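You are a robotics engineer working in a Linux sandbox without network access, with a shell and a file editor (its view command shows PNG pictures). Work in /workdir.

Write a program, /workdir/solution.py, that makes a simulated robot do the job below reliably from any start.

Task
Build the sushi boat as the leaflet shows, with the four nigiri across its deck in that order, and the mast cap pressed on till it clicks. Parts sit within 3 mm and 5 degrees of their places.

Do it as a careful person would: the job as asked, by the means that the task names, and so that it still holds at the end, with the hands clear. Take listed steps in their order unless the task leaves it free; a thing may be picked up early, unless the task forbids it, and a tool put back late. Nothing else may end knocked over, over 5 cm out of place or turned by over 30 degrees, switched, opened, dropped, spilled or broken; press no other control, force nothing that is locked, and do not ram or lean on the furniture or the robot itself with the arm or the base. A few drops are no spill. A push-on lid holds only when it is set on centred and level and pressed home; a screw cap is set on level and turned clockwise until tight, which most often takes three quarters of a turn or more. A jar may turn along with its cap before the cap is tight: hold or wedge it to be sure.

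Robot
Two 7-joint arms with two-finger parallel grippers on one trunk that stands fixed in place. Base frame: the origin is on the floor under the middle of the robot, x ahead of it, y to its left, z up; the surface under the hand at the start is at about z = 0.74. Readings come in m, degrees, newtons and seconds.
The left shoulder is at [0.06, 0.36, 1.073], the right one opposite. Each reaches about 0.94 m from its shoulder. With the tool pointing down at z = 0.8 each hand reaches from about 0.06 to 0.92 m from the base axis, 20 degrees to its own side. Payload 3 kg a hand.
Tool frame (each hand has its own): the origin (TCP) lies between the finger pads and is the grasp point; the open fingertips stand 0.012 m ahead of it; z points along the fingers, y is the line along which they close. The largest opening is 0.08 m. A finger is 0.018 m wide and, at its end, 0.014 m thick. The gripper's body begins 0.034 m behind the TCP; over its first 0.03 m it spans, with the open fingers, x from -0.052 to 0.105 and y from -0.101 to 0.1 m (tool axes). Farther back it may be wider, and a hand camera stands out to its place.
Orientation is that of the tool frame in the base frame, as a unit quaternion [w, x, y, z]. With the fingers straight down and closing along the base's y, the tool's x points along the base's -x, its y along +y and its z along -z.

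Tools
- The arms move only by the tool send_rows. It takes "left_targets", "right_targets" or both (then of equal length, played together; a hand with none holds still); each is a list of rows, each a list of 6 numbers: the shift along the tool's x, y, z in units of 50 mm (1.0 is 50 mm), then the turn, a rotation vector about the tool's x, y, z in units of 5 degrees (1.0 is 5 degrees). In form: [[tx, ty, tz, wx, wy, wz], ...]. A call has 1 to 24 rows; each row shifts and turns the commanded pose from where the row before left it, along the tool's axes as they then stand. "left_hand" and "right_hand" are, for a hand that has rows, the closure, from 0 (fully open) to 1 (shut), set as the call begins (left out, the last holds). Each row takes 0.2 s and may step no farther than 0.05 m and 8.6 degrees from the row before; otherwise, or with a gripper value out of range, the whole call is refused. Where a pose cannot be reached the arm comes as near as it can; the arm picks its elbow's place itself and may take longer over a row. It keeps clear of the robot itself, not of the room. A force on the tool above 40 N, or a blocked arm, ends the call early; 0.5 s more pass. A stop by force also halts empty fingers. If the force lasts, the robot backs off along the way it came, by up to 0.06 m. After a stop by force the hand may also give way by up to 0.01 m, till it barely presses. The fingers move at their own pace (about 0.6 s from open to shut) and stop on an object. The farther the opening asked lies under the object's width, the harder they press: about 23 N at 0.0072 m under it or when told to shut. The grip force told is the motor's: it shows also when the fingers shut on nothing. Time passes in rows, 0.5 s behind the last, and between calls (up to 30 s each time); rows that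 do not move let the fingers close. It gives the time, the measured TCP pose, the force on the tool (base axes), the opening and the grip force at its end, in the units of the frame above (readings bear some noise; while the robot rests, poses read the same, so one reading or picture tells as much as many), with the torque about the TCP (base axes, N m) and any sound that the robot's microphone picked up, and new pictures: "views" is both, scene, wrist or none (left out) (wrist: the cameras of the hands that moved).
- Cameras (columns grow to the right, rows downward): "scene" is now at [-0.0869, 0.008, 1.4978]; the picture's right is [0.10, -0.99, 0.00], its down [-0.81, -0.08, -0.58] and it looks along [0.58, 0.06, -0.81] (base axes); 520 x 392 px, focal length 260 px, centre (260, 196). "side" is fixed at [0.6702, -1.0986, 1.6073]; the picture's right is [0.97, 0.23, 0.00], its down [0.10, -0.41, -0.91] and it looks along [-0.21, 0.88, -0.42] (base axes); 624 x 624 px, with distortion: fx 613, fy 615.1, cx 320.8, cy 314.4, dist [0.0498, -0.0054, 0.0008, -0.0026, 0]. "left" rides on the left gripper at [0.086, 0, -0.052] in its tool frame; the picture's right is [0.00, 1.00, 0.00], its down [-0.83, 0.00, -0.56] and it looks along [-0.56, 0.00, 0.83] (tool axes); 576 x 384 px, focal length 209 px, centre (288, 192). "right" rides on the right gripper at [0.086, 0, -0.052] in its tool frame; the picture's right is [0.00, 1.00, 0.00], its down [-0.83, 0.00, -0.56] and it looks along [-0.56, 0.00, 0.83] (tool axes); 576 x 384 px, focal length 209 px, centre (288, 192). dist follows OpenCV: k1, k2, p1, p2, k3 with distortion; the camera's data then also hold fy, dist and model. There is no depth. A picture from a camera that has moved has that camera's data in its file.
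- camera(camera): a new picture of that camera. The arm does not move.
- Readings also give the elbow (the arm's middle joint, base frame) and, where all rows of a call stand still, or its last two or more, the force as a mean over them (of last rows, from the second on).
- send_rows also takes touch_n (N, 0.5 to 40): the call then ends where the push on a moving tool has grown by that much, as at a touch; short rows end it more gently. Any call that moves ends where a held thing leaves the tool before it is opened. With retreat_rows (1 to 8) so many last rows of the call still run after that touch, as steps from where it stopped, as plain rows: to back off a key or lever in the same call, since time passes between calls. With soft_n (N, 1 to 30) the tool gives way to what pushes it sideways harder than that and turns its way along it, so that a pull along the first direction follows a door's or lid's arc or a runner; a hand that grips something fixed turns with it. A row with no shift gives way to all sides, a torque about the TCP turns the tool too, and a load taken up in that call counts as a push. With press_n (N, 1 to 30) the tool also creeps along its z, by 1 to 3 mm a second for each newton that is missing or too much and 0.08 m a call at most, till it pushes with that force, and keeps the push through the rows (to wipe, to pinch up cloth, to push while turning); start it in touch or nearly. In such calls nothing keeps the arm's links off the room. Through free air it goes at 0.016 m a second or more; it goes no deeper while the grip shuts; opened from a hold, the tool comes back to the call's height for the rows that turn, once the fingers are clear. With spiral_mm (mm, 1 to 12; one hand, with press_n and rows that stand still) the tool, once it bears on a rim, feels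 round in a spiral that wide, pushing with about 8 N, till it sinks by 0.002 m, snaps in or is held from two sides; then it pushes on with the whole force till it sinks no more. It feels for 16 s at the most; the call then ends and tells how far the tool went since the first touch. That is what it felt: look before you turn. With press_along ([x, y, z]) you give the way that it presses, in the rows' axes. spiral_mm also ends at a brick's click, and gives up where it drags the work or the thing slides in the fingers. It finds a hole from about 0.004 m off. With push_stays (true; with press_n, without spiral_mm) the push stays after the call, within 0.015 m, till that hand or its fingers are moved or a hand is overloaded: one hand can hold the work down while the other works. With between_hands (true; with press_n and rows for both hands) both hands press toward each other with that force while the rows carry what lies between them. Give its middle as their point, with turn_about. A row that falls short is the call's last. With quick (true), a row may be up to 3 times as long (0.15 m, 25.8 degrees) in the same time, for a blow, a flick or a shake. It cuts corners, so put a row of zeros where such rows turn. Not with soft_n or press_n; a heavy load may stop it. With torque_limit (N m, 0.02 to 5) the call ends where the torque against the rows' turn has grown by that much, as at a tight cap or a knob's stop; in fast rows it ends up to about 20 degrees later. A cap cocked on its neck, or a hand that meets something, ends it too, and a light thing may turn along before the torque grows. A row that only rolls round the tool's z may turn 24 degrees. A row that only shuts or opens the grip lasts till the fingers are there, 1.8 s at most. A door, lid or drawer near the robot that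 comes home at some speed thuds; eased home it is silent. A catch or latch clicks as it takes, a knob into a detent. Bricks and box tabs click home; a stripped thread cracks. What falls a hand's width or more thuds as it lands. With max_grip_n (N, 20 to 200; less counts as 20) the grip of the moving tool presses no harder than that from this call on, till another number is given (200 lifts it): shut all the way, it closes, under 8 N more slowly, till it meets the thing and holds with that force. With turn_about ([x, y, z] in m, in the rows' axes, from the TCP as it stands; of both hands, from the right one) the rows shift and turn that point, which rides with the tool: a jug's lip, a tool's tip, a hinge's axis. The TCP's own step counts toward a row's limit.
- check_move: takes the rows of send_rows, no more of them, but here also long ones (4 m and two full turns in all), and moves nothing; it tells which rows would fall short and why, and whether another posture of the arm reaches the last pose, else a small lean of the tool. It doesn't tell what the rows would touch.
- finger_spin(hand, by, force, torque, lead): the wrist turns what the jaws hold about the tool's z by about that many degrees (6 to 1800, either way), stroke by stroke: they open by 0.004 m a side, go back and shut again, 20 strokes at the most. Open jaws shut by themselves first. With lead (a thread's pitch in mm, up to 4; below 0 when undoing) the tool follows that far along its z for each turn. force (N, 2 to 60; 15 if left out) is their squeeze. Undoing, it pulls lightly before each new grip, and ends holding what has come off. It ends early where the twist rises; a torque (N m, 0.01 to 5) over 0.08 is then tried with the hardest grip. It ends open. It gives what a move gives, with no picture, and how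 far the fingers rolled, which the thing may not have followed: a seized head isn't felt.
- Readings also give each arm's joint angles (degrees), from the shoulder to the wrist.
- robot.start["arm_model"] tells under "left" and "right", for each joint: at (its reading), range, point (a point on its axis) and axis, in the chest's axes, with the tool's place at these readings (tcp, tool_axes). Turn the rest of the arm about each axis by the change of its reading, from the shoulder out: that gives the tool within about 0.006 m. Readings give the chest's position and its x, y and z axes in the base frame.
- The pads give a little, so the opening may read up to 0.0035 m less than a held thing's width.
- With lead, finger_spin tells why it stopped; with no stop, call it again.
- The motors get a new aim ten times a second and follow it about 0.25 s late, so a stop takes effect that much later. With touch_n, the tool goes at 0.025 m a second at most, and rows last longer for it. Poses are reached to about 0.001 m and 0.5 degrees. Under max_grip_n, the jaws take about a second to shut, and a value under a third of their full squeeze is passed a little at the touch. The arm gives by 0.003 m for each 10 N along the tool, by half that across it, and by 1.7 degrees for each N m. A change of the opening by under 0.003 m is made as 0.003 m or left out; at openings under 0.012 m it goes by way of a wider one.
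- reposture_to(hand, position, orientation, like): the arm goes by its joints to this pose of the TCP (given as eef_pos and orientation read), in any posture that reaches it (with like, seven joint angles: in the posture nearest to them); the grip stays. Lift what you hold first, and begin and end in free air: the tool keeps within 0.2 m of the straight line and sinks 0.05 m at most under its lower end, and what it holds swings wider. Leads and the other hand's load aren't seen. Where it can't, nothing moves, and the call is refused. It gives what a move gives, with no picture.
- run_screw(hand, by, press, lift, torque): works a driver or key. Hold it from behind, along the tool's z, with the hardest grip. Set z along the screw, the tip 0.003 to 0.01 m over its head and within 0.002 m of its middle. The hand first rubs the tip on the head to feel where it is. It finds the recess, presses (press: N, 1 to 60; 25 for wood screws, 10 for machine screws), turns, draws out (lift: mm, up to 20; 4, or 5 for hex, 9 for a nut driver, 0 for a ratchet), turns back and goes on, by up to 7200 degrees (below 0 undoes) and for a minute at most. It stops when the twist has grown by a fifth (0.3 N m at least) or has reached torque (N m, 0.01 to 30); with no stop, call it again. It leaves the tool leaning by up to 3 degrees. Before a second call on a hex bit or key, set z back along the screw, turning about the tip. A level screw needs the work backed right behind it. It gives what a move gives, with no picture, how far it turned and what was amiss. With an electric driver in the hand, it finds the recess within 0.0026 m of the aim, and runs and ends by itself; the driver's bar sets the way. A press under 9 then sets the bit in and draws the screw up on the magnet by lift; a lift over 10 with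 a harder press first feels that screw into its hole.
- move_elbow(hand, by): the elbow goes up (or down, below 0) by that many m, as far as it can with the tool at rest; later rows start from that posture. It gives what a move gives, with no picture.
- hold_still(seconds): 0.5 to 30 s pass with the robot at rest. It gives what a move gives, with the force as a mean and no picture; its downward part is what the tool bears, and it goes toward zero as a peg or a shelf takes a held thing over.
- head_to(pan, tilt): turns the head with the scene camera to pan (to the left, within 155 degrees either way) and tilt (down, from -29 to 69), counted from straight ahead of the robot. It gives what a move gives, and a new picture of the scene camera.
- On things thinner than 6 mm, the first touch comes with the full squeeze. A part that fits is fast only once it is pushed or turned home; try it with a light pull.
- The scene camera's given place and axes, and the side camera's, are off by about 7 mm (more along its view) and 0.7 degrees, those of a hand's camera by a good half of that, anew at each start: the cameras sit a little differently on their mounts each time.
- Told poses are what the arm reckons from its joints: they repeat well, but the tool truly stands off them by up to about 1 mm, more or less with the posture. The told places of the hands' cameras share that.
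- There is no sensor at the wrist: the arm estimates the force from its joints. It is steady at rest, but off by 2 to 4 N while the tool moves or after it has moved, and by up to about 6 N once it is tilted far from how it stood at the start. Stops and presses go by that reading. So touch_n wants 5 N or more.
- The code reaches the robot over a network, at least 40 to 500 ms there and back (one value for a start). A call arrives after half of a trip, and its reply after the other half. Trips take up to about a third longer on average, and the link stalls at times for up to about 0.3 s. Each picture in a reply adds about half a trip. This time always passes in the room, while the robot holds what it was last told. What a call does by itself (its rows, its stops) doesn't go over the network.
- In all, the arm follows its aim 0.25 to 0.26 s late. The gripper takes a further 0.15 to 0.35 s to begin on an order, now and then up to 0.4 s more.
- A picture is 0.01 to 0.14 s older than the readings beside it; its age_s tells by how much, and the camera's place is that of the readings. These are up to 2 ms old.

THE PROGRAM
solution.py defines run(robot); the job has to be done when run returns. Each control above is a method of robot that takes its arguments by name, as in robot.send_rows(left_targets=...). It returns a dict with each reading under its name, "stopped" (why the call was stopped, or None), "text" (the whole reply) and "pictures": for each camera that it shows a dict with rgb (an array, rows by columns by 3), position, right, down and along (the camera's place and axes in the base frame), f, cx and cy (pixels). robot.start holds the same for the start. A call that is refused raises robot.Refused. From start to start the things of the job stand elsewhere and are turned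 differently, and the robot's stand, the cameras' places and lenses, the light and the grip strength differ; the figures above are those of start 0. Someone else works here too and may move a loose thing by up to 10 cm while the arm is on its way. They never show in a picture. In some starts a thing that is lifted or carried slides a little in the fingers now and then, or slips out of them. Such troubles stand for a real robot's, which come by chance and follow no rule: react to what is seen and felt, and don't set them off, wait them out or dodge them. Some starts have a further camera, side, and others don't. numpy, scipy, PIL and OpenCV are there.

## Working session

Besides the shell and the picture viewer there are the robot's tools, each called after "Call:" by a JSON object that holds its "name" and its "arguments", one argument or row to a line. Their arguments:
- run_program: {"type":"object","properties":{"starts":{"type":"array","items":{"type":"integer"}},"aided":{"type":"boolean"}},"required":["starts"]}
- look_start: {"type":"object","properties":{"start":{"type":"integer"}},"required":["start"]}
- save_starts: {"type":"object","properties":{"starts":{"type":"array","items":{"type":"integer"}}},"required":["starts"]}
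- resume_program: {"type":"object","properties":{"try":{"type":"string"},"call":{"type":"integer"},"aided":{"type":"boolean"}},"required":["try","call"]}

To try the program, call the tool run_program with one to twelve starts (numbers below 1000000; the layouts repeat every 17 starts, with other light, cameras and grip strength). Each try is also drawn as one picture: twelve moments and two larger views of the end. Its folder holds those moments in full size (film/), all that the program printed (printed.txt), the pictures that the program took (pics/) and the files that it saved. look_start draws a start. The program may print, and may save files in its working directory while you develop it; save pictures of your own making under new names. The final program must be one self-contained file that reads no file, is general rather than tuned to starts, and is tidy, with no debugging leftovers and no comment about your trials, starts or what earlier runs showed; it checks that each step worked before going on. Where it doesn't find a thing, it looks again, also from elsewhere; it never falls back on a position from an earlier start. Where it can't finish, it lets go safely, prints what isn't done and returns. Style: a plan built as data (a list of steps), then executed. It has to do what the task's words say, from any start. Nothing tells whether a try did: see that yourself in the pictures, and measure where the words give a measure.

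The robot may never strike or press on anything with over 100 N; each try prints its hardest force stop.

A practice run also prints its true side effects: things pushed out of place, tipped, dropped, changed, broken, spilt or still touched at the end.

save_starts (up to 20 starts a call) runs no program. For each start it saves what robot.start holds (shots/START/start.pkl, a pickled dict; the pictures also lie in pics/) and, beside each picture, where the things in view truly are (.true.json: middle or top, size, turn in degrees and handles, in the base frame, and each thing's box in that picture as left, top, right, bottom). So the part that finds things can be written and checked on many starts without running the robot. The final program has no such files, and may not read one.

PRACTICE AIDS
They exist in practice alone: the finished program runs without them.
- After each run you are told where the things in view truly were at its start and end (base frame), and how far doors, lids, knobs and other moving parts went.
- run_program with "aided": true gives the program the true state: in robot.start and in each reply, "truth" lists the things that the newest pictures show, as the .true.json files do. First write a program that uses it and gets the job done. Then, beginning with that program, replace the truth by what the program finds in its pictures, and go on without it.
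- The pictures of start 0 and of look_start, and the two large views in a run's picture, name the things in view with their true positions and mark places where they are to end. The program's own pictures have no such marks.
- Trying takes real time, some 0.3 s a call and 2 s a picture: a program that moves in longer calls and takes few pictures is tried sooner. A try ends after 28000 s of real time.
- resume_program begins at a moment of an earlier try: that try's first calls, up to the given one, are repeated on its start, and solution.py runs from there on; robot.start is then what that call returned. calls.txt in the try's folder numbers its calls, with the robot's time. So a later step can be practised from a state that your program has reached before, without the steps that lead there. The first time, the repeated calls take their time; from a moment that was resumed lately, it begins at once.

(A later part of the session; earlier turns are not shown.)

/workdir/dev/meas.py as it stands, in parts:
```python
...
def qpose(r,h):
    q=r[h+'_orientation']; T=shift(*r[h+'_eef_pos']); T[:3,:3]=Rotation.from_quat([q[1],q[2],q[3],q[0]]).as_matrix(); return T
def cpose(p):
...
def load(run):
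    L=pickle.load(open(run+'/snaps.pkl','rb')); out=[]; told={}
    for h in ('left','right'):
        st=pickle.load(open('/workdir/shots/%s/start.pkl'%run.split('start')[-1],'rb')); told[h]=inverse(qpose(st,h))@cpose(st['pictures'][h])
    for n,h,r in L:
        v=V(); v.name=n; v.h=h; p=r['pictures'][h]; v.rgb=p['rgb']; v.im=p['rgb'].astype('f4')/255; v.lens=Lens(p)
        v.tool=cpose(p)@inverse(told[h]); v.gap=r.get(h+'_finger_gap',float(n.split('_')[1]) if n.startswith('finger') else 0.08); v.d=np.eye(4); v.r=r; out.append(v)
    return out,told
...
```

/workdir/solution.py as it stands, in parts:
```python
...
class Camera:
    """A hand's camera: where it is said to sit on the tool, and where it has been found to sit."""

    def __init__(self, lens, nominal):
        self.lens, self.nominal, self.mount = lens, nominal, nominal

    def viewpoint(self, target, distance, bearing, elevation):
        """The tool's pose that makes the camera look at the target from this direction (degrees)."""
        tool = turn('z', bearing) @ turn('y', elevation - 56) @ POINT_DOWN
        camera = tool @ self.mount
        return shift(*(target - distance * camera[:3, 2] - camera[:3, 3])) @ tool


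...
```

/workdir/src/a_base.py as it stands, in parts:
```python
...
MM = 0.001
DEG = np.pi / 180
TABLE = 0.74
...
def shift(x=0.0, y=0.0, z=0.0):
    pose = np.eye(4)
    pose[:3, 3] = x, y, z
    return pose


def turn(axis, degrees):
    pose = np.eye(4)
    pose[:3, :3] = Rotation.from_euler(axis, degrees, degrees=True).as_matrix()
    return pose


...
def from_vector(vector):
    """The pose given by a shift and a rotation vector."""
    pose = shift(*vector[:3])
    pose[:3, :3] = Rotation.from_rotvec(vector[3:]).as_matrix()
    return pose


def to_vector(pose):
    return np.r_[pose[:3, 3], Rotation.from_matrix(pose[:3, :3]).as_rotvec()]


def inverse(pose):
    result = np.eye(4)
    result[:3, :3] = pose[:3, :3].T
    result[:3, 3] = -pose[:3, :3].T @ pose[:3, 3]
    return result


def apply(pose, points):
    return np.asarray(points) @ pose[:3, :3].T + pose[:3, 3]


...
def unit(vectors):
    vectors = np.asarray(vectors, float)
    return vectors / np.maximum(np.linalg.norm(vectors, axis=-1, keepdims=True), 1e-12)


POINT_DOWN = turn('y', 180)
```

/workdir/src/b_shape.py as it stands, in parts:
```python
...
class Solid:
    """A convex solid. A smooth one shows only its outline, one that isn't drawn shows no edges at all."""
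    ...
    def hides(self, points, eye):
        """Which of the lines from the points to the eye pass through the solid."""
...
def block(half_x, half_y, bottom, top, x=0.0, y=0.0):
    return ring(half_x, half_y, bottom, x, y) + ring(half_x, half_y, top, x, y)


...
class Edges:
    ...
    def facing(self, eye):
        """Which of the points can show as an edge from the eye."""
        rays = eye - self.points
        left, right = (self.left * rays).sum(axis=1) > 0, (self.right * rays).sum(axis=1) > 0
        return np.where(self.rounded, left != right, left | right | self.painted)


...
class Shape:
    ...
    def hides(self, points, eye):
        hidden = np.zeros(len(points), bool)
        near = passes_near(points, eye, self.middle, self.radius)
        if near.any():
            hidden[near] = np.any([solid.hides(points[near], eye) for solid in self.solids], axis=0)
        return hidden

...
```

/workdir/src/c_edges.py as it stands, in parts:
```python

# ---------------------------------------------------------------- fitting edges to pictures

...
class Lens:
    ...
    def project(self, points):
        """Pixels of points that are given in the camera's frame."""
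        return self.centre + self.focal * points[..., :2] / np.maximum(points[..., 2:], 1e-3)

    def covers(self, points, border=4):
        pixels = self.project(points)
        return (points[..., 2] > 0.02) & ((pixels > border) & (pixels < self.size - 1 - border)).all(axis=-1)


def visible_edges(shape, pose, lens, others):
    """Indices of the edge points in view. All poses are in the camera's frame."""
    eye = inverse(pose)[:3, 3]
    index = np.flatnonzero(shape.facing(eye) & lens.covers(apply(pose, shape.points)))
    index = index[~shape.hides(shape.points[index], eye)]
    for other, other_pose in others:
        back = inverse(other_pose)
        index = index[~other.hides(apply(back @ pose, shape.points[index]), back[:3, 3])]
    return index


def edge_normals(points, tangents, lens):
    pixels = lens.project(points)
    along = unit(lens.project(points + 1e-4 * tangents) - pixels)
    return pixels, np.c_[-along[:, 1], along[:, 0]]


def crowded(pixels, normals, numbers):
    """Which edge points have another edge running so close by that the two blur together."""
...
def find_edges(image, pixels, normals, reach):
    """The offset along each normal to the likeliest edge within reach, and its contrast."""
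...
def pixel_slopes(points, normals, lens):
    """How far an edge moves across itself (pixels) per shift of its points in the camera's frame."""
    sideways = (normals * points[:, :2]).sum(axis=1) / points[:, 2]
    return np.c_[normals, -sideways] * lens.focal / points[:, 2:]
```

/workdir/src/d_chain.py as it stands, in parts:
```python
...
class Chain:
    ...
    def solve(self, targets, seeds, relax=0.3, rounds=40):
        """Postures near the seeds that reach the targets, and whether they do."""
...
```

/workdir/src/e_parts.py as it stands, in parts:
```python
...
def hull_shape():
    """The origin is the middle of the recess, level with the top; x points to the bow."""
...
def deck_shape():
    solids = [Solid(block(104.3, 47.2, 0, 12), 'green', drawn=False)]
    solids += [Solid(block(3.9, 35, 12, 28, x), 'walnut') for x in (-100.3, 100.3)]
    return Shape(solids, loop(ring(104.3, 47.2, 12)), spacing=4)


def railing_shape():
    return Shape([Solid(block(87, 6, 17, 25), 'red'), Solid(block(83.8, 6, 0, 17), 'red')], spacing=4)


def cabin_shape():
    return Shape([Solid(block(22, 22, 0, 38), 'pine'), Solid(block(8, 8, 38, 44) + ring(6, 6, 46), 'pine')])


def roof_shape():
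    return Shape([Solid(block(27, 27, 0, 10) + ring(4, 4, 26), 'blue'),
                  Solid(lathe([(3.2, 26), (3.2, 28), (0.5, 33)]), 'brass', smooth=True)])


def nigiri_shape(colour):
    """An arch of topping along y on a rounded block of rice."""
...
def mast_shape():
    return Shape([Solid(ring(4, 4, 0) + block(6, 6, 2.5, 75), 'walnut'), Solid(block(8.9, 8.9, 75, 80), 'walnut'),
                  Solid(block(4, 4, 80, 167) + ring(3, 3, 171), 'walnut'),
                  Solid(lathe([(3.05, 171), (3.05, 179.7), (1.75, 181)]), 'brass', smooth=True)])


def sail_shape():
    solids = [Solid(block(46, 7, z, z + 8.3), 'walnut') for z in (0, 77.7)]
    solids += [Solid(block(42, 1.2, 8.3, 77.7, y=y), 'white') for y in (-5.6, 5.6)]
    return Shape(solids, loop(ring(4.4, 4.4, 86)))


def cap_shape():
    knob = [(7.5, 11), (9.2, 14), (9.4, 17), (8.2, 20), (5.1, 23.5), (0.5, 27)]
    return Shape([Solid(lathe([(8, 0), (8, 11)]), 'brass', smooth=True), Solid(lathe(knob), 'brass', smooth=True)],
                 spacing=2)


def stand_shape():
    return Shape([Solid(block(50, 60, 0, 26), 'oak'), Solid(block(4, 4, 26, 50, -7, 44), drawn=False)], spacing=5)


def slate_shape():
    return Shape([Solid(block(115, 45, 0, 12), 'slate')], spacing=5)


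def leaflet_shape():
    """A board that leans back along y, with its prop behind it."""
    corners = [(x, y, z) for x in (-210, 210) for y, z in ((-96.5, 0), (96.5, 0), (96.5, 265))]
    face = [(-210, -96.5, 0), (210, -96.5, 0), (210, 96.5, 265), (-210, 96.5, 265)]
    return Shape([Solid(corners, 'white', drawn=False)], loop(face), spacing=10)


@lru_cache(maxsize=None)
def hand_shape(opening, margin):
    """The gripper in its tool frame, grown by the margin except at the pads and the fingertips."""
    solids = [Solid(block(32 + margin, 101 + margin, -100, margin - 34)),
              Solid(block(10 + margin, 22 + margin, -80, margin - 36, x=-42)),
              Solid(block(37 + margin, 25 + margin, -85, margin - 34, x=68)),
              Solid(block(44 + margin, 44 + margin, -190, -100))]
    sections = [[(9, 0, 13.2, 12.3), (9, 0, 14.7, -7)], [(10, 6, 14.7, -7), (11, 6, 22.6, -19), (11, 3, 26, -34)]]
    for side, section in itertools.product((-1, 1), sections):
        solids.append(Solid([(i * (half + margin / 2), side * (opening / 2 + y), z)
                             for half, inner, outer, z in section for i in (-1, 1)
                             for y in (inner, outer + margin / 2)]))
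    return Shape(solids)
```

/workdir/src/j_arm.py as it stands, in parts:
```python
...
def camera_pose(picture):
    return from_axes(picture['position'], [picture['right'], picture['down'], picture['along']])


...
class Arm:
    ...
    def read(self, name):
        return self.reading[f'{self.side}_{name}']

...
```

```bash
cd /workdir && python - <<'E'
import re
p='src/c_edges.py'; s=open(p).read()
a=s.index('def visible_edges'); b=s.index('def edge_normals')
s=s[:a]+s[b:]
open(p,'w').write(s)
p='src/e_parts.py'; s=open(p).read()
a=s.index('@lru_cache(maxsize=None)\ndef hand_shape')
s=s[:a]+'''@lru_cache(maxsize=None)
def hand_shape(opening, margin, whole=True):
    """The gripper in its tool frame, grown by the margin except at the pads and the fingertips."""
    solids = [Solid(block(32 + margin, 101 + margin, -100, margin - 34))]
    if whole:
        solids += [Solid(block(10 + margin, 22 + margin, -80, margin - 36, x=-42)),
                   Solid(block(37 + margin, 25 + margin, -85, margin - 34, x=68)),
                   Solid(block(44 + margin, 44 + margin, -190, -100))]
    sections = [[(9, 0, 13.2, 12.3), (9, 0, 14.7, -7)], [(10, 6, 14.7, -7), (11, 6, 22.6, -19), (11, 3, 26, -34)]]
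    for side, section in itertools.product((-1, 1), sections):
        solids.append(Solid([(i * (half + margin / 2), side * (opening / 2 + y), z)
                             for half, inner, outer, z in section for i in (-1, 1)
                             for y in (inner, outer + margin / 2)]))
    return Shape(solids)
'''
open(p,'w').write(s)
E
cat > src/f_view.py <<'E'


# ---------------------------------------------------------------- pictures

@dataclass(eq=False)
class Thing:
    """Its pose is in the base frame or, while it is held, in the frame of the tool."""
    name: str
    shape: Shape
    pose: np.ndarray = None
    held: bool = False

    @property
    def middle(self):
        return apply(self.pose, self.shape.middle)


class Camera:
    """A hand's camera: where it is said to sit on the tool, and where it has been found to sit."""

    def __init__(self, lens, nominal):
        self.lens, self.nominal, self.mount = lens, nominal, nominal

    def viewpoint(self, target, distance, bearing, elevation):
        """The tool's pose that makes the camera look at the target from this direction (degrees)."""
        tool = turn('z', bearing) @ turn('y', elevation - 56) @ POINT_DOWN
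        camera = tool @ self.mount
        return shift(*(target - distance * camera[:3, 2] - camera[:3, 3])) @ tool


class View:
    def __init__(self, camera, rgb, tool, opening):
        self.camera, self.lens, self.rgb, self.tool = camera, camera.lens, rgb, tool
        self.image = rgb.astype(np.float32) / 255
        self.hand = Thing('hand', hand_shape(round(opening / MM) - 1, 3, whole=False), shift(z=MM), held=True)

    @property
    def pose(self):
        return self.tool @ self.camera.mount

    def frame(self, thing):
        """What takes the frame that the thing's pose is given in to the camera's frame."""
        return inverse(self.camera.mount if thing.held else self.pose)

    def unhidden(self, points, others):
        """Which of these points in the camera's frame are in the picture, with nothing before them."""
        seen = self.lens.covers(points)
        for other in [self.hand, *others]:
            back = inverse(self.frame(other) @ other.pose)
            seen[seen] = ~other.shape.hides(apply(back, points[seen]), back[:3, 3])
        return seen

    def edges_of(self, thing, scene):
        """Indices of the thing's edge points that show here."""
        pose, edges = self.frame(thing) @ thing.pose, thing.shape.edges
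        index = np.flatnonzero(edges.facing(inverse(pose)[:3, 3]))
        return index[self.unhidden(apply(pose, edges.points[index]), {thing, *scene})]
E
cat > src/g_fit.py <<'E'


# ---------------------------------------------------------------- fitting poses

FIT_UNITS = np.repeat([MM, DEG], 3)
FREE = (10, 10, 10, 15, 15, 15)
LEVEL = (10, 10, 0.5, 0.2, 0.2, 15)
MOUNT_SLACK = (4, 4, 4, 0.5, 0.5, 0.5)


def nudged(thing, step):
    """The thing's pose after a shift and a turn about its middle."""
    middle = thing.middle
    return shift(*middle) @ from_vector(step * FIT_UNITS) @ shift(*-middle) @ thing.pose


def match_edges(thing, view, index, reach):
    """For edge points: offsets to the picture's edges, weights, and slopes by the thing's and the camera's pose."""
    frame, edges = view.frame(thing), thing.shape.edges
    pose = frame @ thing.pose
    points = apply(pose, edges.points[index])
    pixels, normals = edge_normals(points, edges.tangents[index] @ pose[:3, :3].T, view.lens)
    offsets, contrast = find_edges(view.image, pixels, normals, reach)
    weights = np.minimum(1, contrast / 0.12) ** 2 / (1 + (offsets / (0.3 * reach)) ** 2) ** 2
    weights[crowded(pixels, normals, edges.numbers[index])] *= 0.1
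    slopes = pixel_slopes(points, normals, view.lens)
    by_thing = np.c_[slopes @ frame[:3, :3], np.cross(points - apply(frame, thing.middle), slopes) @ frame[:3, :3]]
    return offsets, weights, by_thing * FIT_UNITS, -np.c_[slopes, np.cross(points, slopes)] * FIT_UNITS


def adjust(slacks, views, scene, reaches=(5, 4, 3, 2, 2, 1.5), cameras=()):
    """Moves things, and cameras on their mounts, till the models' edges fall on those in the pictures.

    slacks tells for each thing how far (mm and degrees, for each axis) its present pose may be off.
    """
    movers = [*slacks, *cameras]
    stiffness = 1 / np.ravel([*slacks.values()] + [MOUNT_SLACK] * len(cameras)) ** 2.0
    moved = np.zeros((len(movers), 6))
    for number, reach in enumerate(reaches):
        if number % 2 == 0:
            shown = {(thing, view): view.edges_of(thing, scene) for thing in slacks for view in views}
        matrix, pull = np.diag(stiffness), -stiffness * moved.ravel()
        for (thing, view), index in shown.items():
            if len(index) > 3:
                offsets, weights, by_thing, by_camera = match_edges(thing, view, index, reach)
                slopes = np.zeros((len(index), len(movers), 6))
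                slopes[:, movers.index(thing)] = by_thing
                if view.camera in cameras:
                    slopes[:, movers.index(view.camera)] = by_camera
                slopes = slopes.reshape(len(index), -1)
                matrix += slopes.T @ (slopes * weights[:, None])
                pull += slopes.T @ (weights * offsets)
        steps = np.linalg.solve(matrix, pull).reshape(-1, 6)
        moved += steps
        for mover, step in zip(movers, steps):
            if mover in slacks:
                mover.pose = nudged(mover, step)
            else:
                mover.mount = mover.mount @ from_vector(step * FIT_UNITS)


def edge_support(thing, views, scene):
    """The share of the thing's edge points in view that lie on an edge of the picture, and their number."""
    hits = []
    for view in views:
        index = view.edges_of(thing, scene)
        if len(index) > 3:
            hits += list(match_edges(thing, view, index, 3)[1] > 0.08)
    return np.mean(hits or [0]), len(hits)
E
cat > dev/lib.py <<'E'
"""dev helpers: load the sources and the survey data"""
import sys,pickle,time,glob,os
FILES=sorted(glob.glob('/workdir/src/*.py'))
for f in FILES: exec(compile(open(f).read(),f,'exec'))
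np.set_printoptions(precision=2,suppress=True,linewidth=200)
STARTS=sorted(int(os.path.basename(f)[1:-4]) for f in glob.glob('/workdir/data/s*.pkl'))
def qpose(r,h):
    q=r[h+'_orientation']; T=shift(*r[h+'_eef_pos']); T[:3,:3]=Rotation.from_quat([q[1],q[2],q[3],q[0]]).as_matrix(); return T
def load_survey(s):
    D=pickle.load(open(f'/workdir/data/s{s}.pkl','rb')); st=D['start']
    cams={h:Camera(Lens(st['pictures'][h]),inverse(qpose(st,h))@camera_pose(st['pictures'][h])) for h in ('left','right')}
    views=[View(cams[h],p['rgb'],camera_pose(p)@inverse(cams[h].nominal),o) for h,p,o in D['log']]
    return D,cams,views
def draw(views,things,out,cols=3,scale=1.0,scene=None,focus=None,size=(300,300)):
    ims=[]
    for i,v in enumerate(views):
        im=cv2.resize((255*(v.rgb[...,::-1]/255.)**0.8).astype('u1'),None,fx=scale,fy=scale,interpolation=cv2.INTER_CUBIC)
        n=0
        for t in things:
            ix=v.edges_of(t,scene if scene is not None else things)
            if len(ix)<4: continue
            px=v.lens.project(apply(v.frame(t)@t.pose,t.shape.edges.points[ix])); w=match_edges(t,v,ix,3)[1]
            if t is focus: n=len(ix)
            for p,ww in zip(px,w): cv2.circle(im,tuple(np.round(((p+.5)*scale-.5)*8).astype(int)),5,(0,255,0) if ww>0.08 else (255,0,255),-1,cv2.LINE_AA,3)
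        if focus is not None:
            if not n: continue
            c=v.lens.project(apply(v.frame(focus),focus.middle))*scale; im=cv2.getRectSubPix(im,size,(round(c[0])+.5,round(c[1])+.5))
        im=np.ascontiguousarray(im[::-1,::-1]); cv2.putText(im,str(i),(5,20),0,0.6,(0,255,255),2); ims.append(im)
    while len(ims)%cols: ims.append(ims[0]*0)
    im=np.vstack([np.hstack(ims[i:i+cols]) for i in range(0,len(ims),cols)])
    if out: cv2.imwrite(out,im)
    return im
E
cat > dev/truthfit.py <<'E'
exec(open('/workdir/dev/lib.py').read())
SH={'boat hull':('hull',hull_shape()),'bamboo deck':('deck',deck_shape()),'boat cabin':('cabin',cabin_shape()),'cabin roof':('roof',roof_shape()),
'boat railing':('railing',railing_shape()),'boat mast':('mast',mast_shape()),'boat sail':('sail',sail_shape()),'tuna nigiri':('tuna',nigiri_shape('tuna')),
'omelette nigiri':('omelette',nigiri_shape('egg')),'prawn nigiri':('prawn',nigiri_shape('prawn')),'mackerel nigiri':('mackerel',nigiri_shape('mackerel')),
'mast cap':('cap',cap_shape()),'sushi slate':('slate',slate_shape()),'sushi boat leaflet':('leaflet',leaflet_shape())}
STAND=stand_shape()
def truth_things(D):
    out=[]
    for t in D['truth']:
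        n,sh=SH[t['name']]; c=np.array(t['centre'])
        R=turn('z',t['yaw'])
        if n=='cap': R=turn('z',t['yaw']+180)@turn('y',85)
        P=shift(*c)@R@shift(*-sh.middle)
        if n=='hull': P=shift(c[0],c[1],0.792)@R@shift(-0.046)
        th=Thing(n,sh,P); th.tilt=t['tilt']; th.truth=t; out.append(th)
        if n=='mast': th=Thing('stand',STAND,shift(c[0]+0.041,c[1]+0.031,TABLE)@turn('z',-90)); th.tilt=0; out.append(th)
    return out
if __name__=='__main__':
  for s in map(int,sys.argv[1:]):
    D,cams,views=load_survey(s); T=truth_things(D); N={t.name:t for t in T}
    t0=time.time(); P0={t:t.pose for t in T}
    adjust({N['hull']:LEVEL},views,T,(8,8,6,6,4,3,2,2,1.5,1.5),list(cams.values()))
    print(s,'%.1fs'%(time.time()-t0),[to_vector(inverse(c.nominal)@c.mount)/FIT_UNITS for c in cams.values()],to_vector(inverse(P0[N['hull']])@N['hull'].pose)/FIT_UNITS)
  draw(views,T,'v/d.png')
E
python dev/truthfit.py 0 1 2 4 9 16
```

```text
0 0.9s [array([-0.27,  2.09,  2.82,  0.17,  0.29,  0.33]), array([ 0.92,  2.8 , -4.38, -0.07,  0.11, -0.32])] [-1.14 -0.63 -0.04 -0.13  0.02  0.04]
1 0.7s [array([-2.67, -0.44,  9.68, -0.11,  0.09, -0.26]), array([-1.57,  1.49, -0.87, -0.02, -0.25,  0.04])] [-0.98 -0.01  0.14 -0.03  0.03  0.32]
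2 0.7s [array([-0.12,  0.4 , -2.55, -0.06,  0.33, -0.12]), array([-4.01,  2.25, -5.28,  0.28,  0.29, -0.14])] [-1.47  0.02 -0.14 -0.05  0.02  0.03]
4 0.6s [array([ 0.45,  0.11, -5.57, -0.54,  0.14,  0.16]), array([-2.88,  4.15, -0.47,  0.21,  0.15, -0.01])] [-0.59  1.46 -0.04  0.25  0.11  0.25]
9 0.6s [array([ 4.11,  4.  , -7.3 ,  0.15, -0.16, -0.29]), array([-3.5 , -2.43,  9.91, -0.12, -0.09,  0.24])] [-0.95  0.88  0.04 -0.22 -0.02 -0.38]
16 0.6s [array([-1.55,  1.92,  1.31, -0.12,  0.16, -0.14]), array([-0.35,  0.88,  2.9 ,  0.88, -0.01,  0.14])] [ 0.54 -0.84  0.14  0.23  0.15  0.33]
```

View /workdir/v/d.png

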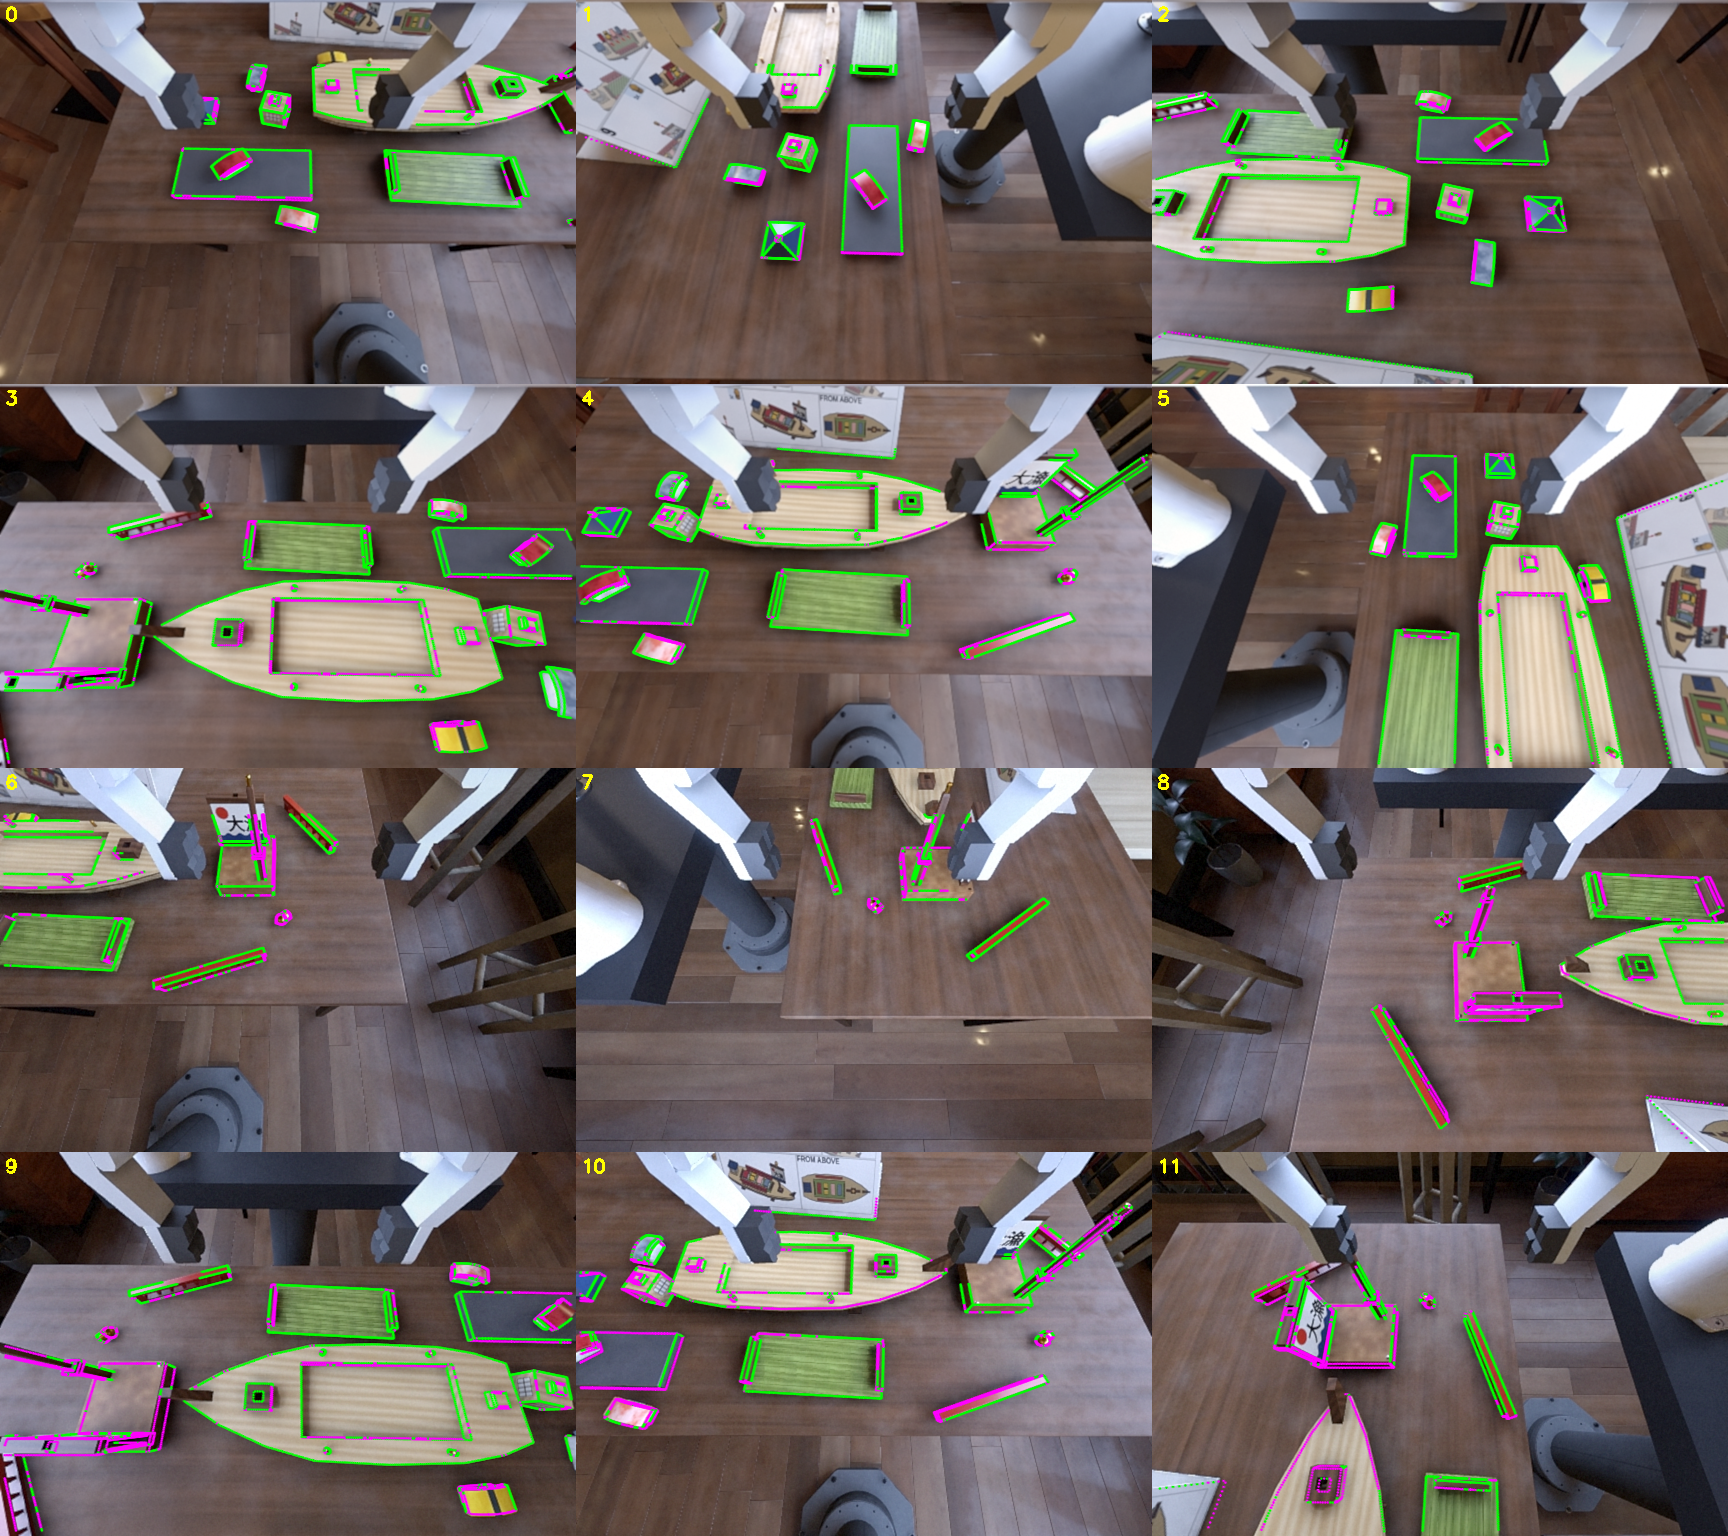

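```bash
cd /workdir && cat > dev/t1.py <<'E'
exec(open('/workdir/dev/truthfit.py').read().split("if __name__")[0])
def viewres(v,T,use):
    A=np.diag(1/np.array([2,2,2,.3,.3,.3])**2); b=np.zeros(6)
    for t in use:
        ix=v.edges_of(t,T)
        if len(ix)>3:
            o,w,_,J=match_edges(t,v,ix,3); A+=J.T@(J*w[:,None]); b+=J.T@(w*o)
    return np.linalg.solve(A,b)
for s in map(int,sys.argv[1:]):
    D,cams,views=load_survey(s); T=truth_things(D); N={t.name:t for t in T}
    t0=time.time(); P0={t:t.pose for t in T}
    adjust({N['hull']:LEVEL},views,T,(10,10,8,8,6,6,4,4,3,3,2,2),list(cams.values()))
    m1=[to_vector(inverse(c.nominal)@c.mount)/FIT_UNITS for c in cams.values()]
    use=[t for t in T if t.name in('hull','deck','railing','cabin','roof','slate')]
    adjust({t:LEVEL for t in use},views,T,(5,5,4,4,3,3,2,2,1.5,1.5),list(cams.values()))
    m2=[to_vector(inverse(c.nominal)@c.mount)/FIT_UNITS for c in cams.values()]
    print(s,'%.1fs'%(time.time()-t0),m1[0],m2[0]-m1[0],'|',m1[1],m2[1]-m1[1])
    if len(sys.argv)<4:
        for v in views: print(viewres(v,T,use))
        for t in use: print(t.name,to_vector(inverse(P0[t])@t.pose)/FIT_UNITS,edge_support(t,views,T))
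draw(views,T,'v/d.png')
E
python dev/t1.py 16;python dev/t1.py 0 1 2 3 4 5 6 7 8 9 10
```

```text
16 3.2s [-1.62  1.69  1.21 -0.15  0.17 -0.16] [ 0.36 -0.15  0.17 -0.02 -0.04 -0.03] | [-1.52 -1.62  2.86  0.62  0.11 -0.04] [ 1.09 -3.68  0.34 -0.58 -0.2  -0.09]
[ 0.02  0.57 -0.05  0.05  0.    0.03]
[-0.09  0.78 -0.41  0.12  0.02 -0.05]
[ 0.38  0.23 -0.07  0.04 -0.04  0.01]
[-0.14 -0.19 -0.08 -0.01  0.04  0.01]
[ 0.14 -0.22  0.1  -0.06 -0.03 -0.02]
[-0.03 -0.32 -0.02 -0.03 -0.01 -0.06]
[ 0.35 -0.53  0.39 -0.08 -0.02  0.05]
[-0.42  0.01  0.18  0.01  0.03 -0.  ]
[-0.1  -0.35  0.05 -0.   -0.01 -0.04]
[ 0.04  0.42  0.18 -0.   -0.02  0.03]
[ 0.67 -0.93  0.11 -0.07 -0.04  0.05]
[-0.62 -0.41  0.35  0.01  0.13  0.02]
hull [ 0.39 -0.56 -0.02 -0.    0.06  0.39] (np.float64(0.7665643387055513), 7818)
deck [ 0.56 -0.17 -0.26 -0.1  -0.04 -0.4 ] (np.float64(0.841407867494824), 4830)
cabin [ 0.25  0.    0.26  0.08  0.1  -0.15] (np.float64(0.6899961962723469), 2629)
roof [-0.07  0.17  0.34  0.02 -0.06 -0.1 ] (np.float64(0.6366685299049748), 1789)
railing [-0.31  1.05  0.34  0.04 -0.09 -0.19] (np.float64(0.8033998521803399), 1353)
railing [-1.07  0.09 -0.2   0.01 -0.1   0.34] (np.float64(0.6888265919102924), 2497)
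slate [-0.43 -0.03 -0.4   0.03 -0.41  0.1 ] (np.float64(0.7668562144597888), 2462)
0 3.0s [-0.29  2.09  2.83  0.17  0.29  0.32] [-0.17  0.34 -0.17  0.06  0.02 -0.01] | [ 0.88  2.77 -4.35 -0.08  0.11 -0.32] [-0.01 -0.25  0.25 -0.04  0.   -0.  ]
1 2.9s [-2.59 -0.47  9.73 -0.12  0.08 -0.26] [ 0.16 -0.61  0.05 -0.11 -0.03  0.02] | [-1.61  1.58 -0.85 -0.01 -0.24  0.04] [-0.3   0.02 -0.1   0.    0.05 -0.  ]
2 2.9s [-0.1   0.36 -2.54 -0.07  0.33 -0.12] [-0.01  0.   -0.2  -0.    0.    0.03] | [-3.89  2.22 -5.23  0.27  0.28 -0.14] [ 0.4  -0.54  0.15 -0.11 -0.06  0.  ]
3 2.9s [ 0.52  3.6   1.35  0.43  0.46 -0.12] [ 0.13 -0.33  0.16 -0.05 -0.02  0.01] | [5.74 1.95 2.   0.17 0.02 0.19] [ 0.31 -1.15  0.8  -0.21 -0.04 -0.01]
4 2.8s [-0.16  0.27 -5.99 -0.51  0.25  0.18] [ 0.08 -0.14 -0.5  -0.07 -0.01  0.07] | [-3.03  4.36 -0.61  0.25  0.17 -0.  ] [ 1.01 -0.5   0.31 -0.13 -0.09 -0.05]
5 3.0s [-1.23  0.7   7.9  -0.04  0.01  0.19] [-0.13  0.08 -0.16  0.02  0.02  0.  ] | [-5.37  0.88  1.98  0.56  0.23 -0.03] [ 0.75 -0.73  0.5  -0.13 -0.09  0.  ]
6 2.7s [ 0.86  1.97 11.8  -0.41  0.05  0.15] [-0.13  0.05  0.09 -0.    0.01 -0.03] | [ 0.49  5.11 -4.66 -0.09 -0.07  0.29] [ 0.17 -0.31 -0.03 -0.07 -0.02  0.03]
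7 2.8s [ 0.64  2.7  13.16 -0.04  0.11 -0.04] [ 0.24  0.14 -0.36  0.01 -0.03  0.03] | [-0.24 -5.92 -8.68  0.02 -0.4   0.17] [-0.44  0.06 -0.18 -0.01  0.06 -0.01]
8 2.8s [-0.42 -1.11  5.76  0.14 -0.02  0.32] [ 0.01 -0.3  -0.05 -0.06 -0.    0.01] | [ 0.05  2.61 -0.34 -0.14 -0.3   0.38] [-0.34  0.28  0.96  0.03  0.03  0.02]
9 2.7s [ 2.2   1.   -9.07 -0.41  0.21 -0.26] [-1.02  0.4  -0.61  0.06  0.18 -0.05] | [-3.66 -2.56  9.66 -0.13 -0.07  0.23] [-0.21 -0.18 -0.27 -0.03  0.04 -0.02]
10 2.8s [-1.03 -1.46 -3.94  0.05  0.56 -0.01] [ 0.07 -0.67 -0.27 -0.13  0.   -0.02] | [ 3.67  1.25 -1.46 -0.01  0.63 -0.  ] [-0.19 -0.72  0.32 -0.15  0.02  0.  ]
```

```bash
cd /workdir && python - <<'E'
p='src/g_fit.py'; s=open(p).read()
s=s.replace("MOUNT_SLACK = (4, 4, 4, 0.5, 0.5, 0.5)","MOUNT_SLACK = (3, 3, 7, 0.3, 0.3, 0.3)")
s=s.replace("np.minimum(1, contrast / 0.12) ** 2 /","np.minimum(1, contrast / max(0.12, 0.05 * reach)) ** 2 /")
open(p,'w').write(s)
E
cat > dev/t2.py <<'E'
exec(open('/workdir/dev/truthfit.py').read().split("if __name__")[0])
out={}
for s in STARTS:
    D,cams,views=load_survey(s); T=truth_things(D); N={t.name:t for t in T}
    P0={t:t.pose for t in T}
    adjust({N['hull']:LEVEL},views,T,(14,12,12,10,10,8,8,6,6,4,4,3,3,2),list(cams.values()))
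    m1=[to_vector(inverse(c.nominal)@c.mount)/FIT_UNITS for c in cams.values()]
    use=[t for t in T if t.name in('hull','deck','railing','cabin','roof','slate')]
    adjust({t:LEVEL for t in use},views,T,(5,5,4,4,3,3,2,2,1.5,1.5),list(cams.values()))
    m2=[to_vector(inverse(c.nominal)@c.mount)/FIT_UNITS for c in cams.values()]
    r={}
    for n in ('stand','mast','sail','leaflet'):
        adjust({N[n]:LEVEL},views,T); r[n]=to_vector(inverse(P0[N[n]])@N[n].pose)/FIT_UNITS
    print(s,np.abs(np.array(m2)-m1).max(0)[:4],r['stand'][[0,1,2,5]],r['leaflet'][[0,1,2,5]],r['mast'][[0,1,2,5]],r['sail'][[0,1,2,5]])
    out[s]=dict(mounts={h:c.mount for h,c in cams.items()},poses=[t.pose for t in T])
pickle.dump(out,open('data/calib.pkl','wb'))
E
python dev/t2.py
```

```text
0 [0.18 0.35 0.24 0.06] [ 0.6   0.45 -0.34  0.  ] [ 0.86 -0.8   1.8   0.25] [-0.26 -0.77  0.27 -1.09] [-0.18 -0.5  -0.13 -0.1 ]
1 [0.26 0.59 0.16 0.11] [ 0.37  0.8  -0.22  0.15] [ 0.13 -0.93  1.8  -0.25] [-0.52 -0.17  0.22 -0.52] [-0.64  0.13 -0.15  0.01]
2 [0.28 0.47 0.16 0.09] [ 0.35 -3.05 -0.32 -0.01] [0.43 1.26 0.77 0.  ] [-0.64  0.16  0.19  2.28] [-0.78 -0.08 -0.26 -0.18]
3 [0.31 1.14 0.76 0.21] [ 1.81 -2.77 -0.35 -0.2 ] [0.88 1.01 1.88 0.13] [0.87 0.29 0.07 2.03] [ 0.49  0.2  -0.06 -0.19]
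4 [1.11 0.63 0.58 0.15] [ 1.33 -1.78  0.08 -0.29] [-0.46  2.58  1.27  0.2 ] [1.1  1.09 0.11 0.79] [ 0.71  0.6   0.47 -0.49]
5 [0.67 0.59 0.38 0.11] [ 1.18 -2.83  0.28 -0.12] [-0.56  0.81  1.11 -0.37] [-0.45  0.1   0.79  1.42] [ 0.09  0.3   0.33 -0.17]
6 [0.17 0.29 0.11 0.07] [-0.3   0.86 -0.25  0.02] [-0.6   0.61  2.39 -0.14] [-1.27  0.16  0.39  1.97] [-1.22  0.27 -0.19  0.12]
7 [0.4  0.13 0.4  0.03] [-0.27 -2.28  0.53 -0.16] [0.66 1.41 2.17 0.03] [-1.26  0.44  0.85  0.53] [-1.35  0.35  0.26 -0.25]
8 [0.32 0.31 0.9  0.04] [ 2.32 -2.94  0.17 -0.25] [ 0.34 -0.73  2.23 -0.15] [ 1.19 -1.71  0.66  1.7 ] [ 1.6  -1.33 -0.22 -0.32]
9 [0.9  0.25 0.54 0.04] [-1.07  0.76 -0.55  0.01] [ 0.6  -0.62  2.37  0.06] [-2.22  0.39  0.32 -4.46] [-1.92  0.18 -0.02  0.08]
10 [0.2  0.81 0.33 0.16] [ 0.34 -2.92  0.61  0.04] [ 1.11 -0.67  1.88  0.01] [ 0.15 -0.12  0.75 -1.01] [-0.25  0.24  0.55 -0.42]
11 [0.43 0.2  0.27 0.06] [ 0.52  0.84 -0.23  0.08] [-0.01  0.37  2.05  0.13] [-0.4   0.19  0.38  0.04] [-0.38  0.15 -0.06  0.09]
12 [0.29 0.21 0.38 0.04] [1.37 0.42 0.17 0.06] [-0.05 -0.78  2.09  0.09] [ 0.74 -0.32  0.14 -1.79] [ 0.31 -0.38 -0.14 -0.25]
13 [0.25 0.24 0.14 0.03] [-0.35  0.94  0.25  0.09] [ 0.31 -0.22  2.14  0.05] [-1.   -0.38  0.44  1.1 ] [-1.01  0.34 -0.1  -0.2 ]
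14 [0.7  0.22 0.15 0.06] [ 0.64 -2.38  0.15 -0.01] [-1.89  1.95  1.52 -0.29] [-0.33  0.44  0.67  0.93] [-0.44  0.36  0.18 -0.08]
15 [0.12 0.39 0.73 0.04] [ 1.21 -2.76  0.72 -0.17] [-0.05  0.99  1.98 -0.24] [0.08 0.34 1.   1.54] [ 0.01 -0.17  0.42  0.13]
16 [0.67 5.34 0.24 0.8 ] [ 1.41 -2.47 -0.27  0.  ] [1.03 0.42 0.6  0.27] [ 0.88  0.77  0.06 -1.12] [0.63 0.48 0.16 0.04]
17 [0.36 0.65 0.34 0.11] [ 1.21 -1.83 -0.24 -0.06] [0.61 1.05 2.62 0.19] [ 0.33  0.89  0.11 -1.28] [ 0.54  1.31 -0.21 -0.06]
21 [0.53 0.37 0.39 0.08] [ 1.63 -2.95 -0.1  -0.01] [0.35 0.51 0.97 0.23] [ 0.99 -0.11  0.24 -0.92] [ 0.61 -0.14 -0.06 -0.06]
22 [0.24 1.12 1.05 0.13] [-0.76 -1.95 -0.5   0.27] [ 0.04 -0.46  1.66  0.03] [-1.58  0.64 -0.17  0.44] [-1.48  0.8  -0.54  0.35]
23 [0.05 0.18 0.09 0.04] [ 1.88 -0.48  0.38 -0.16] [ 2.17  0.21  2.04 -0.32] [ 0.93 -0.95  0.85 -0.19] [ 0.94 -0.96  0.07 -0.01]
25 [0.15 0.25 0.13 0.04] [ 1.19 -2.34 -0.27 -0.2 ] [ 0.84  1.05  1.35 -0.07] [ 0.79  0.92 -0.05  2.66] [ 0.58  0.67 -0.61 -0.2 ]
27 [0.21 0.58 0.17 0.11] [ 0.99 -1.75 -0.07 -0.07] [ 0.92  1.17  2.37 -0.02] [ 0.46  1.3   0.03 -0.98] [ 0.18  1.4   0.08 -0.15]
29 [0.09 0.62 0.13 0.1 ] [ 0.17  1.24 -0.6  -0.1 ] [-0.43 -0.4   2.42  0.19] [-0.37 -0.09 -0.12 -2.53] [-0.62  0.72 -0.11 -0.12]
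30 [0.21 0.9  0.24 0.17] [ 1.14  1.11  0.11 -0.03] [ 1.15  0.96  2.76 -0.04] [0.57 0.05 0.14 0.24] [ 0.67  0.26 -0.03 -0.06]
```

```bash
cd /workdir && cat >> dev/truthfit.py <<'E'
E
cat > dev/cal.py <<'E'
exec(open('/workdir/dev/truthfit.py').read().split("if __name__")[0])
CAL=pickle.load(open('/workdir/data/calib.pkl','rb'))
def load_cal(s):
    D,cams,views=load_survey(s); T=truth_things(D)
    for h in cams: cams[h].mount=CAL[s]['mounts'][h]
    for t,p in zip(T,CAL[s]['poses']): t.pose=p
    return D,cams,views,T,{t.name:t for t in T}
E
cat > dev/t3.py <<'E'
exec(open('/workdir/dev/cal.py').read())
ims=[]
for s in (4,11):
    D,cams,views,T,N=load_cal(s)
    ims.append(draw(views[6:],[],None,cols=6,scale=2.5,focus=None)[:0])
    f=N['stand']
    row=[]
    for i in (3,4,6,7,8,11):
        v=views[i]; c=v.lens.project(apply(v.frame(f),f.middle)); sc=3
        im=cv2.resize((255*(v.rgb[...,::-1]/255.)**0.7).astype('u1'),None,fx=sc,fy=sc,interpolation=cv2.INTER_CUBIC)
        ix=v.edges_of(f,T); px=v.lens.project(apply(v.frame(f)@f.pose,f.shape.edges.points[ix]))
        for p in px[::2]: cv2.circle(im,tuple(np.round(((p+.5)*sc-.5)*8).astype(int)),5,(0,255,0),-1,cv2.LINE_AA,3)
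        row.append(cv2.getRectSubPix(im,(320,320),(round(c[0]*sc)+.5,round(c[1]*sc)+.5))[::-1,::-1])
    ims[-1]=np.hstack(row)
cv2.imwrite('v/d.png',np.vstack(ims))
E
python dev/t3.py
```

```text
(no output)
```

View /workdir/v/d.png

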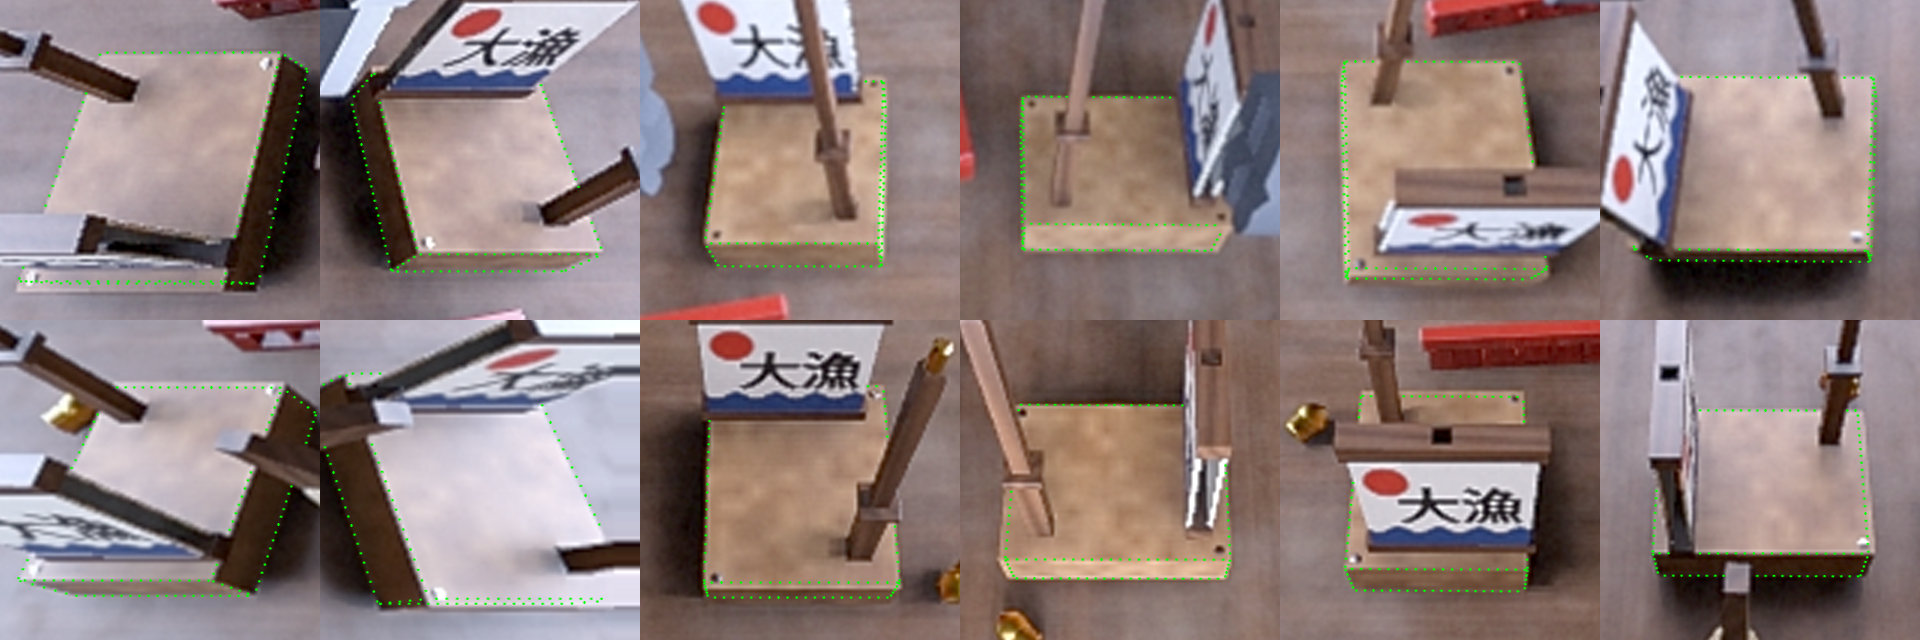

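```bash
cd /workdir && sed -i "s/Solid(block(50, 60, 0, 26), 'oak'), Solid(block(4, 4, 26, 50, -7, 44), drawn=False)/Solid(block(50.5, 62, 0, 26), 'oak'), Solid(block(4, 4, 26, 50, -8, 45), drawn=False)/" src/e_parts.py && sed -i 's/c\[0\]+0.041,c\[1\]+0.031/c[0]+0.040,c[1]+0.030/' dev/truthfit.py && python - <<'E'
p='/workdir/dev/t2.py'; s=open(p).read()
s=s.replace("(5,5,4,4,3,3,2,2,1.5,1.5)","(8,8,6,6,5,5,4,4,3,3,2,2,1.5,1.5)")
s=s.replace("    print(s,","    for t in T:\n        if t.name in('tuna','omelette','prawn','mackerel') and t.tilt==0 or t.name=='cap': adjust({t:(1,1,.5,.2,.2,1)},views,T)\n    if s in (2,3,16): print(s,")
open(p,'w').write(s)
E
python dev/t2.py; cat > dev/t4.py <<'E'
exec(open('/workdir/dev/cal.py').read())
rng=np.random.default_rng(0); S={}
def cover(v,T,grow):
    m=np.zeros(v.rgb.shape[:2],'u1')
    for t in [*T,v.hand]:
        P=v.frame(t)@t.pose
        for so in t.shape.solids:
            p=apply(P,so.corners)
            if (p[:,2]<0.005).all(): continue
            p[:,2]=np.maximum(p[:,2],0.005)
            cv2.fillConvexPoly(m,cv2.convexHull(np.clip(v.lens.project(p),-3000,3000).round().astype('i4')),1)
    return cv2.dilate(m,np.ones((2*grow+1,)*2,'u1'))>0
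for s in STARTS:
    D,cams,views,T,N=load_cal(s)
    for vi,v in enumerate(views):
        # table samples
        x0=min(t.middle[0] for t in T)
        pts=np.c_[rng.uniform(x0,0.85,1500),rng.uniform(-0.48,0.6,1500),np.full(1500,TABLE)]; pc=apply(inverse(v.pose),pts); ok=v.lens.covers(pc)
        px=v.lens.project(pc[ok]).round().astype(int); m=cover(v,T,4); px=px[~m[px[:,1],px[:,0]]]
        tab=v.rgb[px[:,1],px[:,0]]; 
        S.setdefault('table',[]).append(np.c_[tab,np.tile([s,vi],(len(tab),1))])
        for t in T:
            if t.tilt and t.name!='cap': continue
            P=v.frame(t)@t.pose; sk=t.shape.skin; p=apply(P,sk.points); n=sk.normals@P[:3,:3].T
            w=-(unit(p)*n).sum(1); ix=np.flatnonzero((rng.random(len(w))<w*min(1,250/len(w)*3))&(p[:,2]<0.5))
            ix=ix[v.unhidden(p[ix]+0.3*MM*n[ix],T)]
            px=v.lens.project(p[ix]).round().astype(int)
            for c in set(sk.colours[ix])-{''}:
                q=px[sk.colours[ix]==c]; S.setdefault(t.name+':'+c,[]).append(np.c_[v.rgb[q[:,1],q[:,0]],np.tile([s,vi],(len(q),1))])
S={k:np.vstack(v) for k,v in S.items()}
pickle.dump(S,open('data/colours.pkl','wb'))
print({k:len(v) for k,v in S.items()})
E
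python dev/t4.py; python -c "import matplotlib; print(matplotlib.__version__)"
```

```text
2 [0.28 0.48 0.16 0.09] [-0.65 -0.02 -0.33  0.08] [0.42 1.26 0.78 0.  ] [-0.64  0.16  0.19  2.29] [-0.79 -0.1  -0.27 -0.18]
3 [0.3  1.13 0.74 0.21] [ 0.7   0.14 -0.33 -0.  ] [0.85 1.01 1.87 0.13] [0.87 0.29 0.08 2.05] [ 0.49  0.2  -0.06 -0.2 ]
16 [0.68 5.36 0.25 0.8 ] [ 0.59  0.42 -0.28  0.17] [1.02 0.43 0.6  0.27] [ 0.87  0.77  0.05 -1.13] [0.63 0.48 0.16 0.04]
{'table': 120427, 'hull:walnut': 962, 'hull:pine': 22807, 'deck:walnut': 6032, 'deck:green': 41296, 'cabin:pine': 30575, 'roof:blue': 36757, 'roof:brass': 1033, 'tuna:tuna': 16390, 'tuna:white': 2754, 'prawn:prawn': 17975, 'prawn:white': 3040, 'mackerel:mackerel': 21425, 'mackerel:white': 3705, 'slate:slate': 40568, 'leaflet:white': 11228, 'railing:red': 61854, 'mast:walnut': 21091, 'stand:oak': 32901, 'sail:walnut': 6878, 'sail:white': 9753, 'cap:brass': 32959, 'mast:brass': 1072, 'omelette:egg': 15062, 'omelette:white': 2644}Traceback (most recent call last):
  File "<string>", line 1, in <module>
    import matplotlib; print(matplotlib.__version__)
    ^^^^^^^^^^^^^^^^^
ModuleNotFoundError: No module named 'matplotlib'
```

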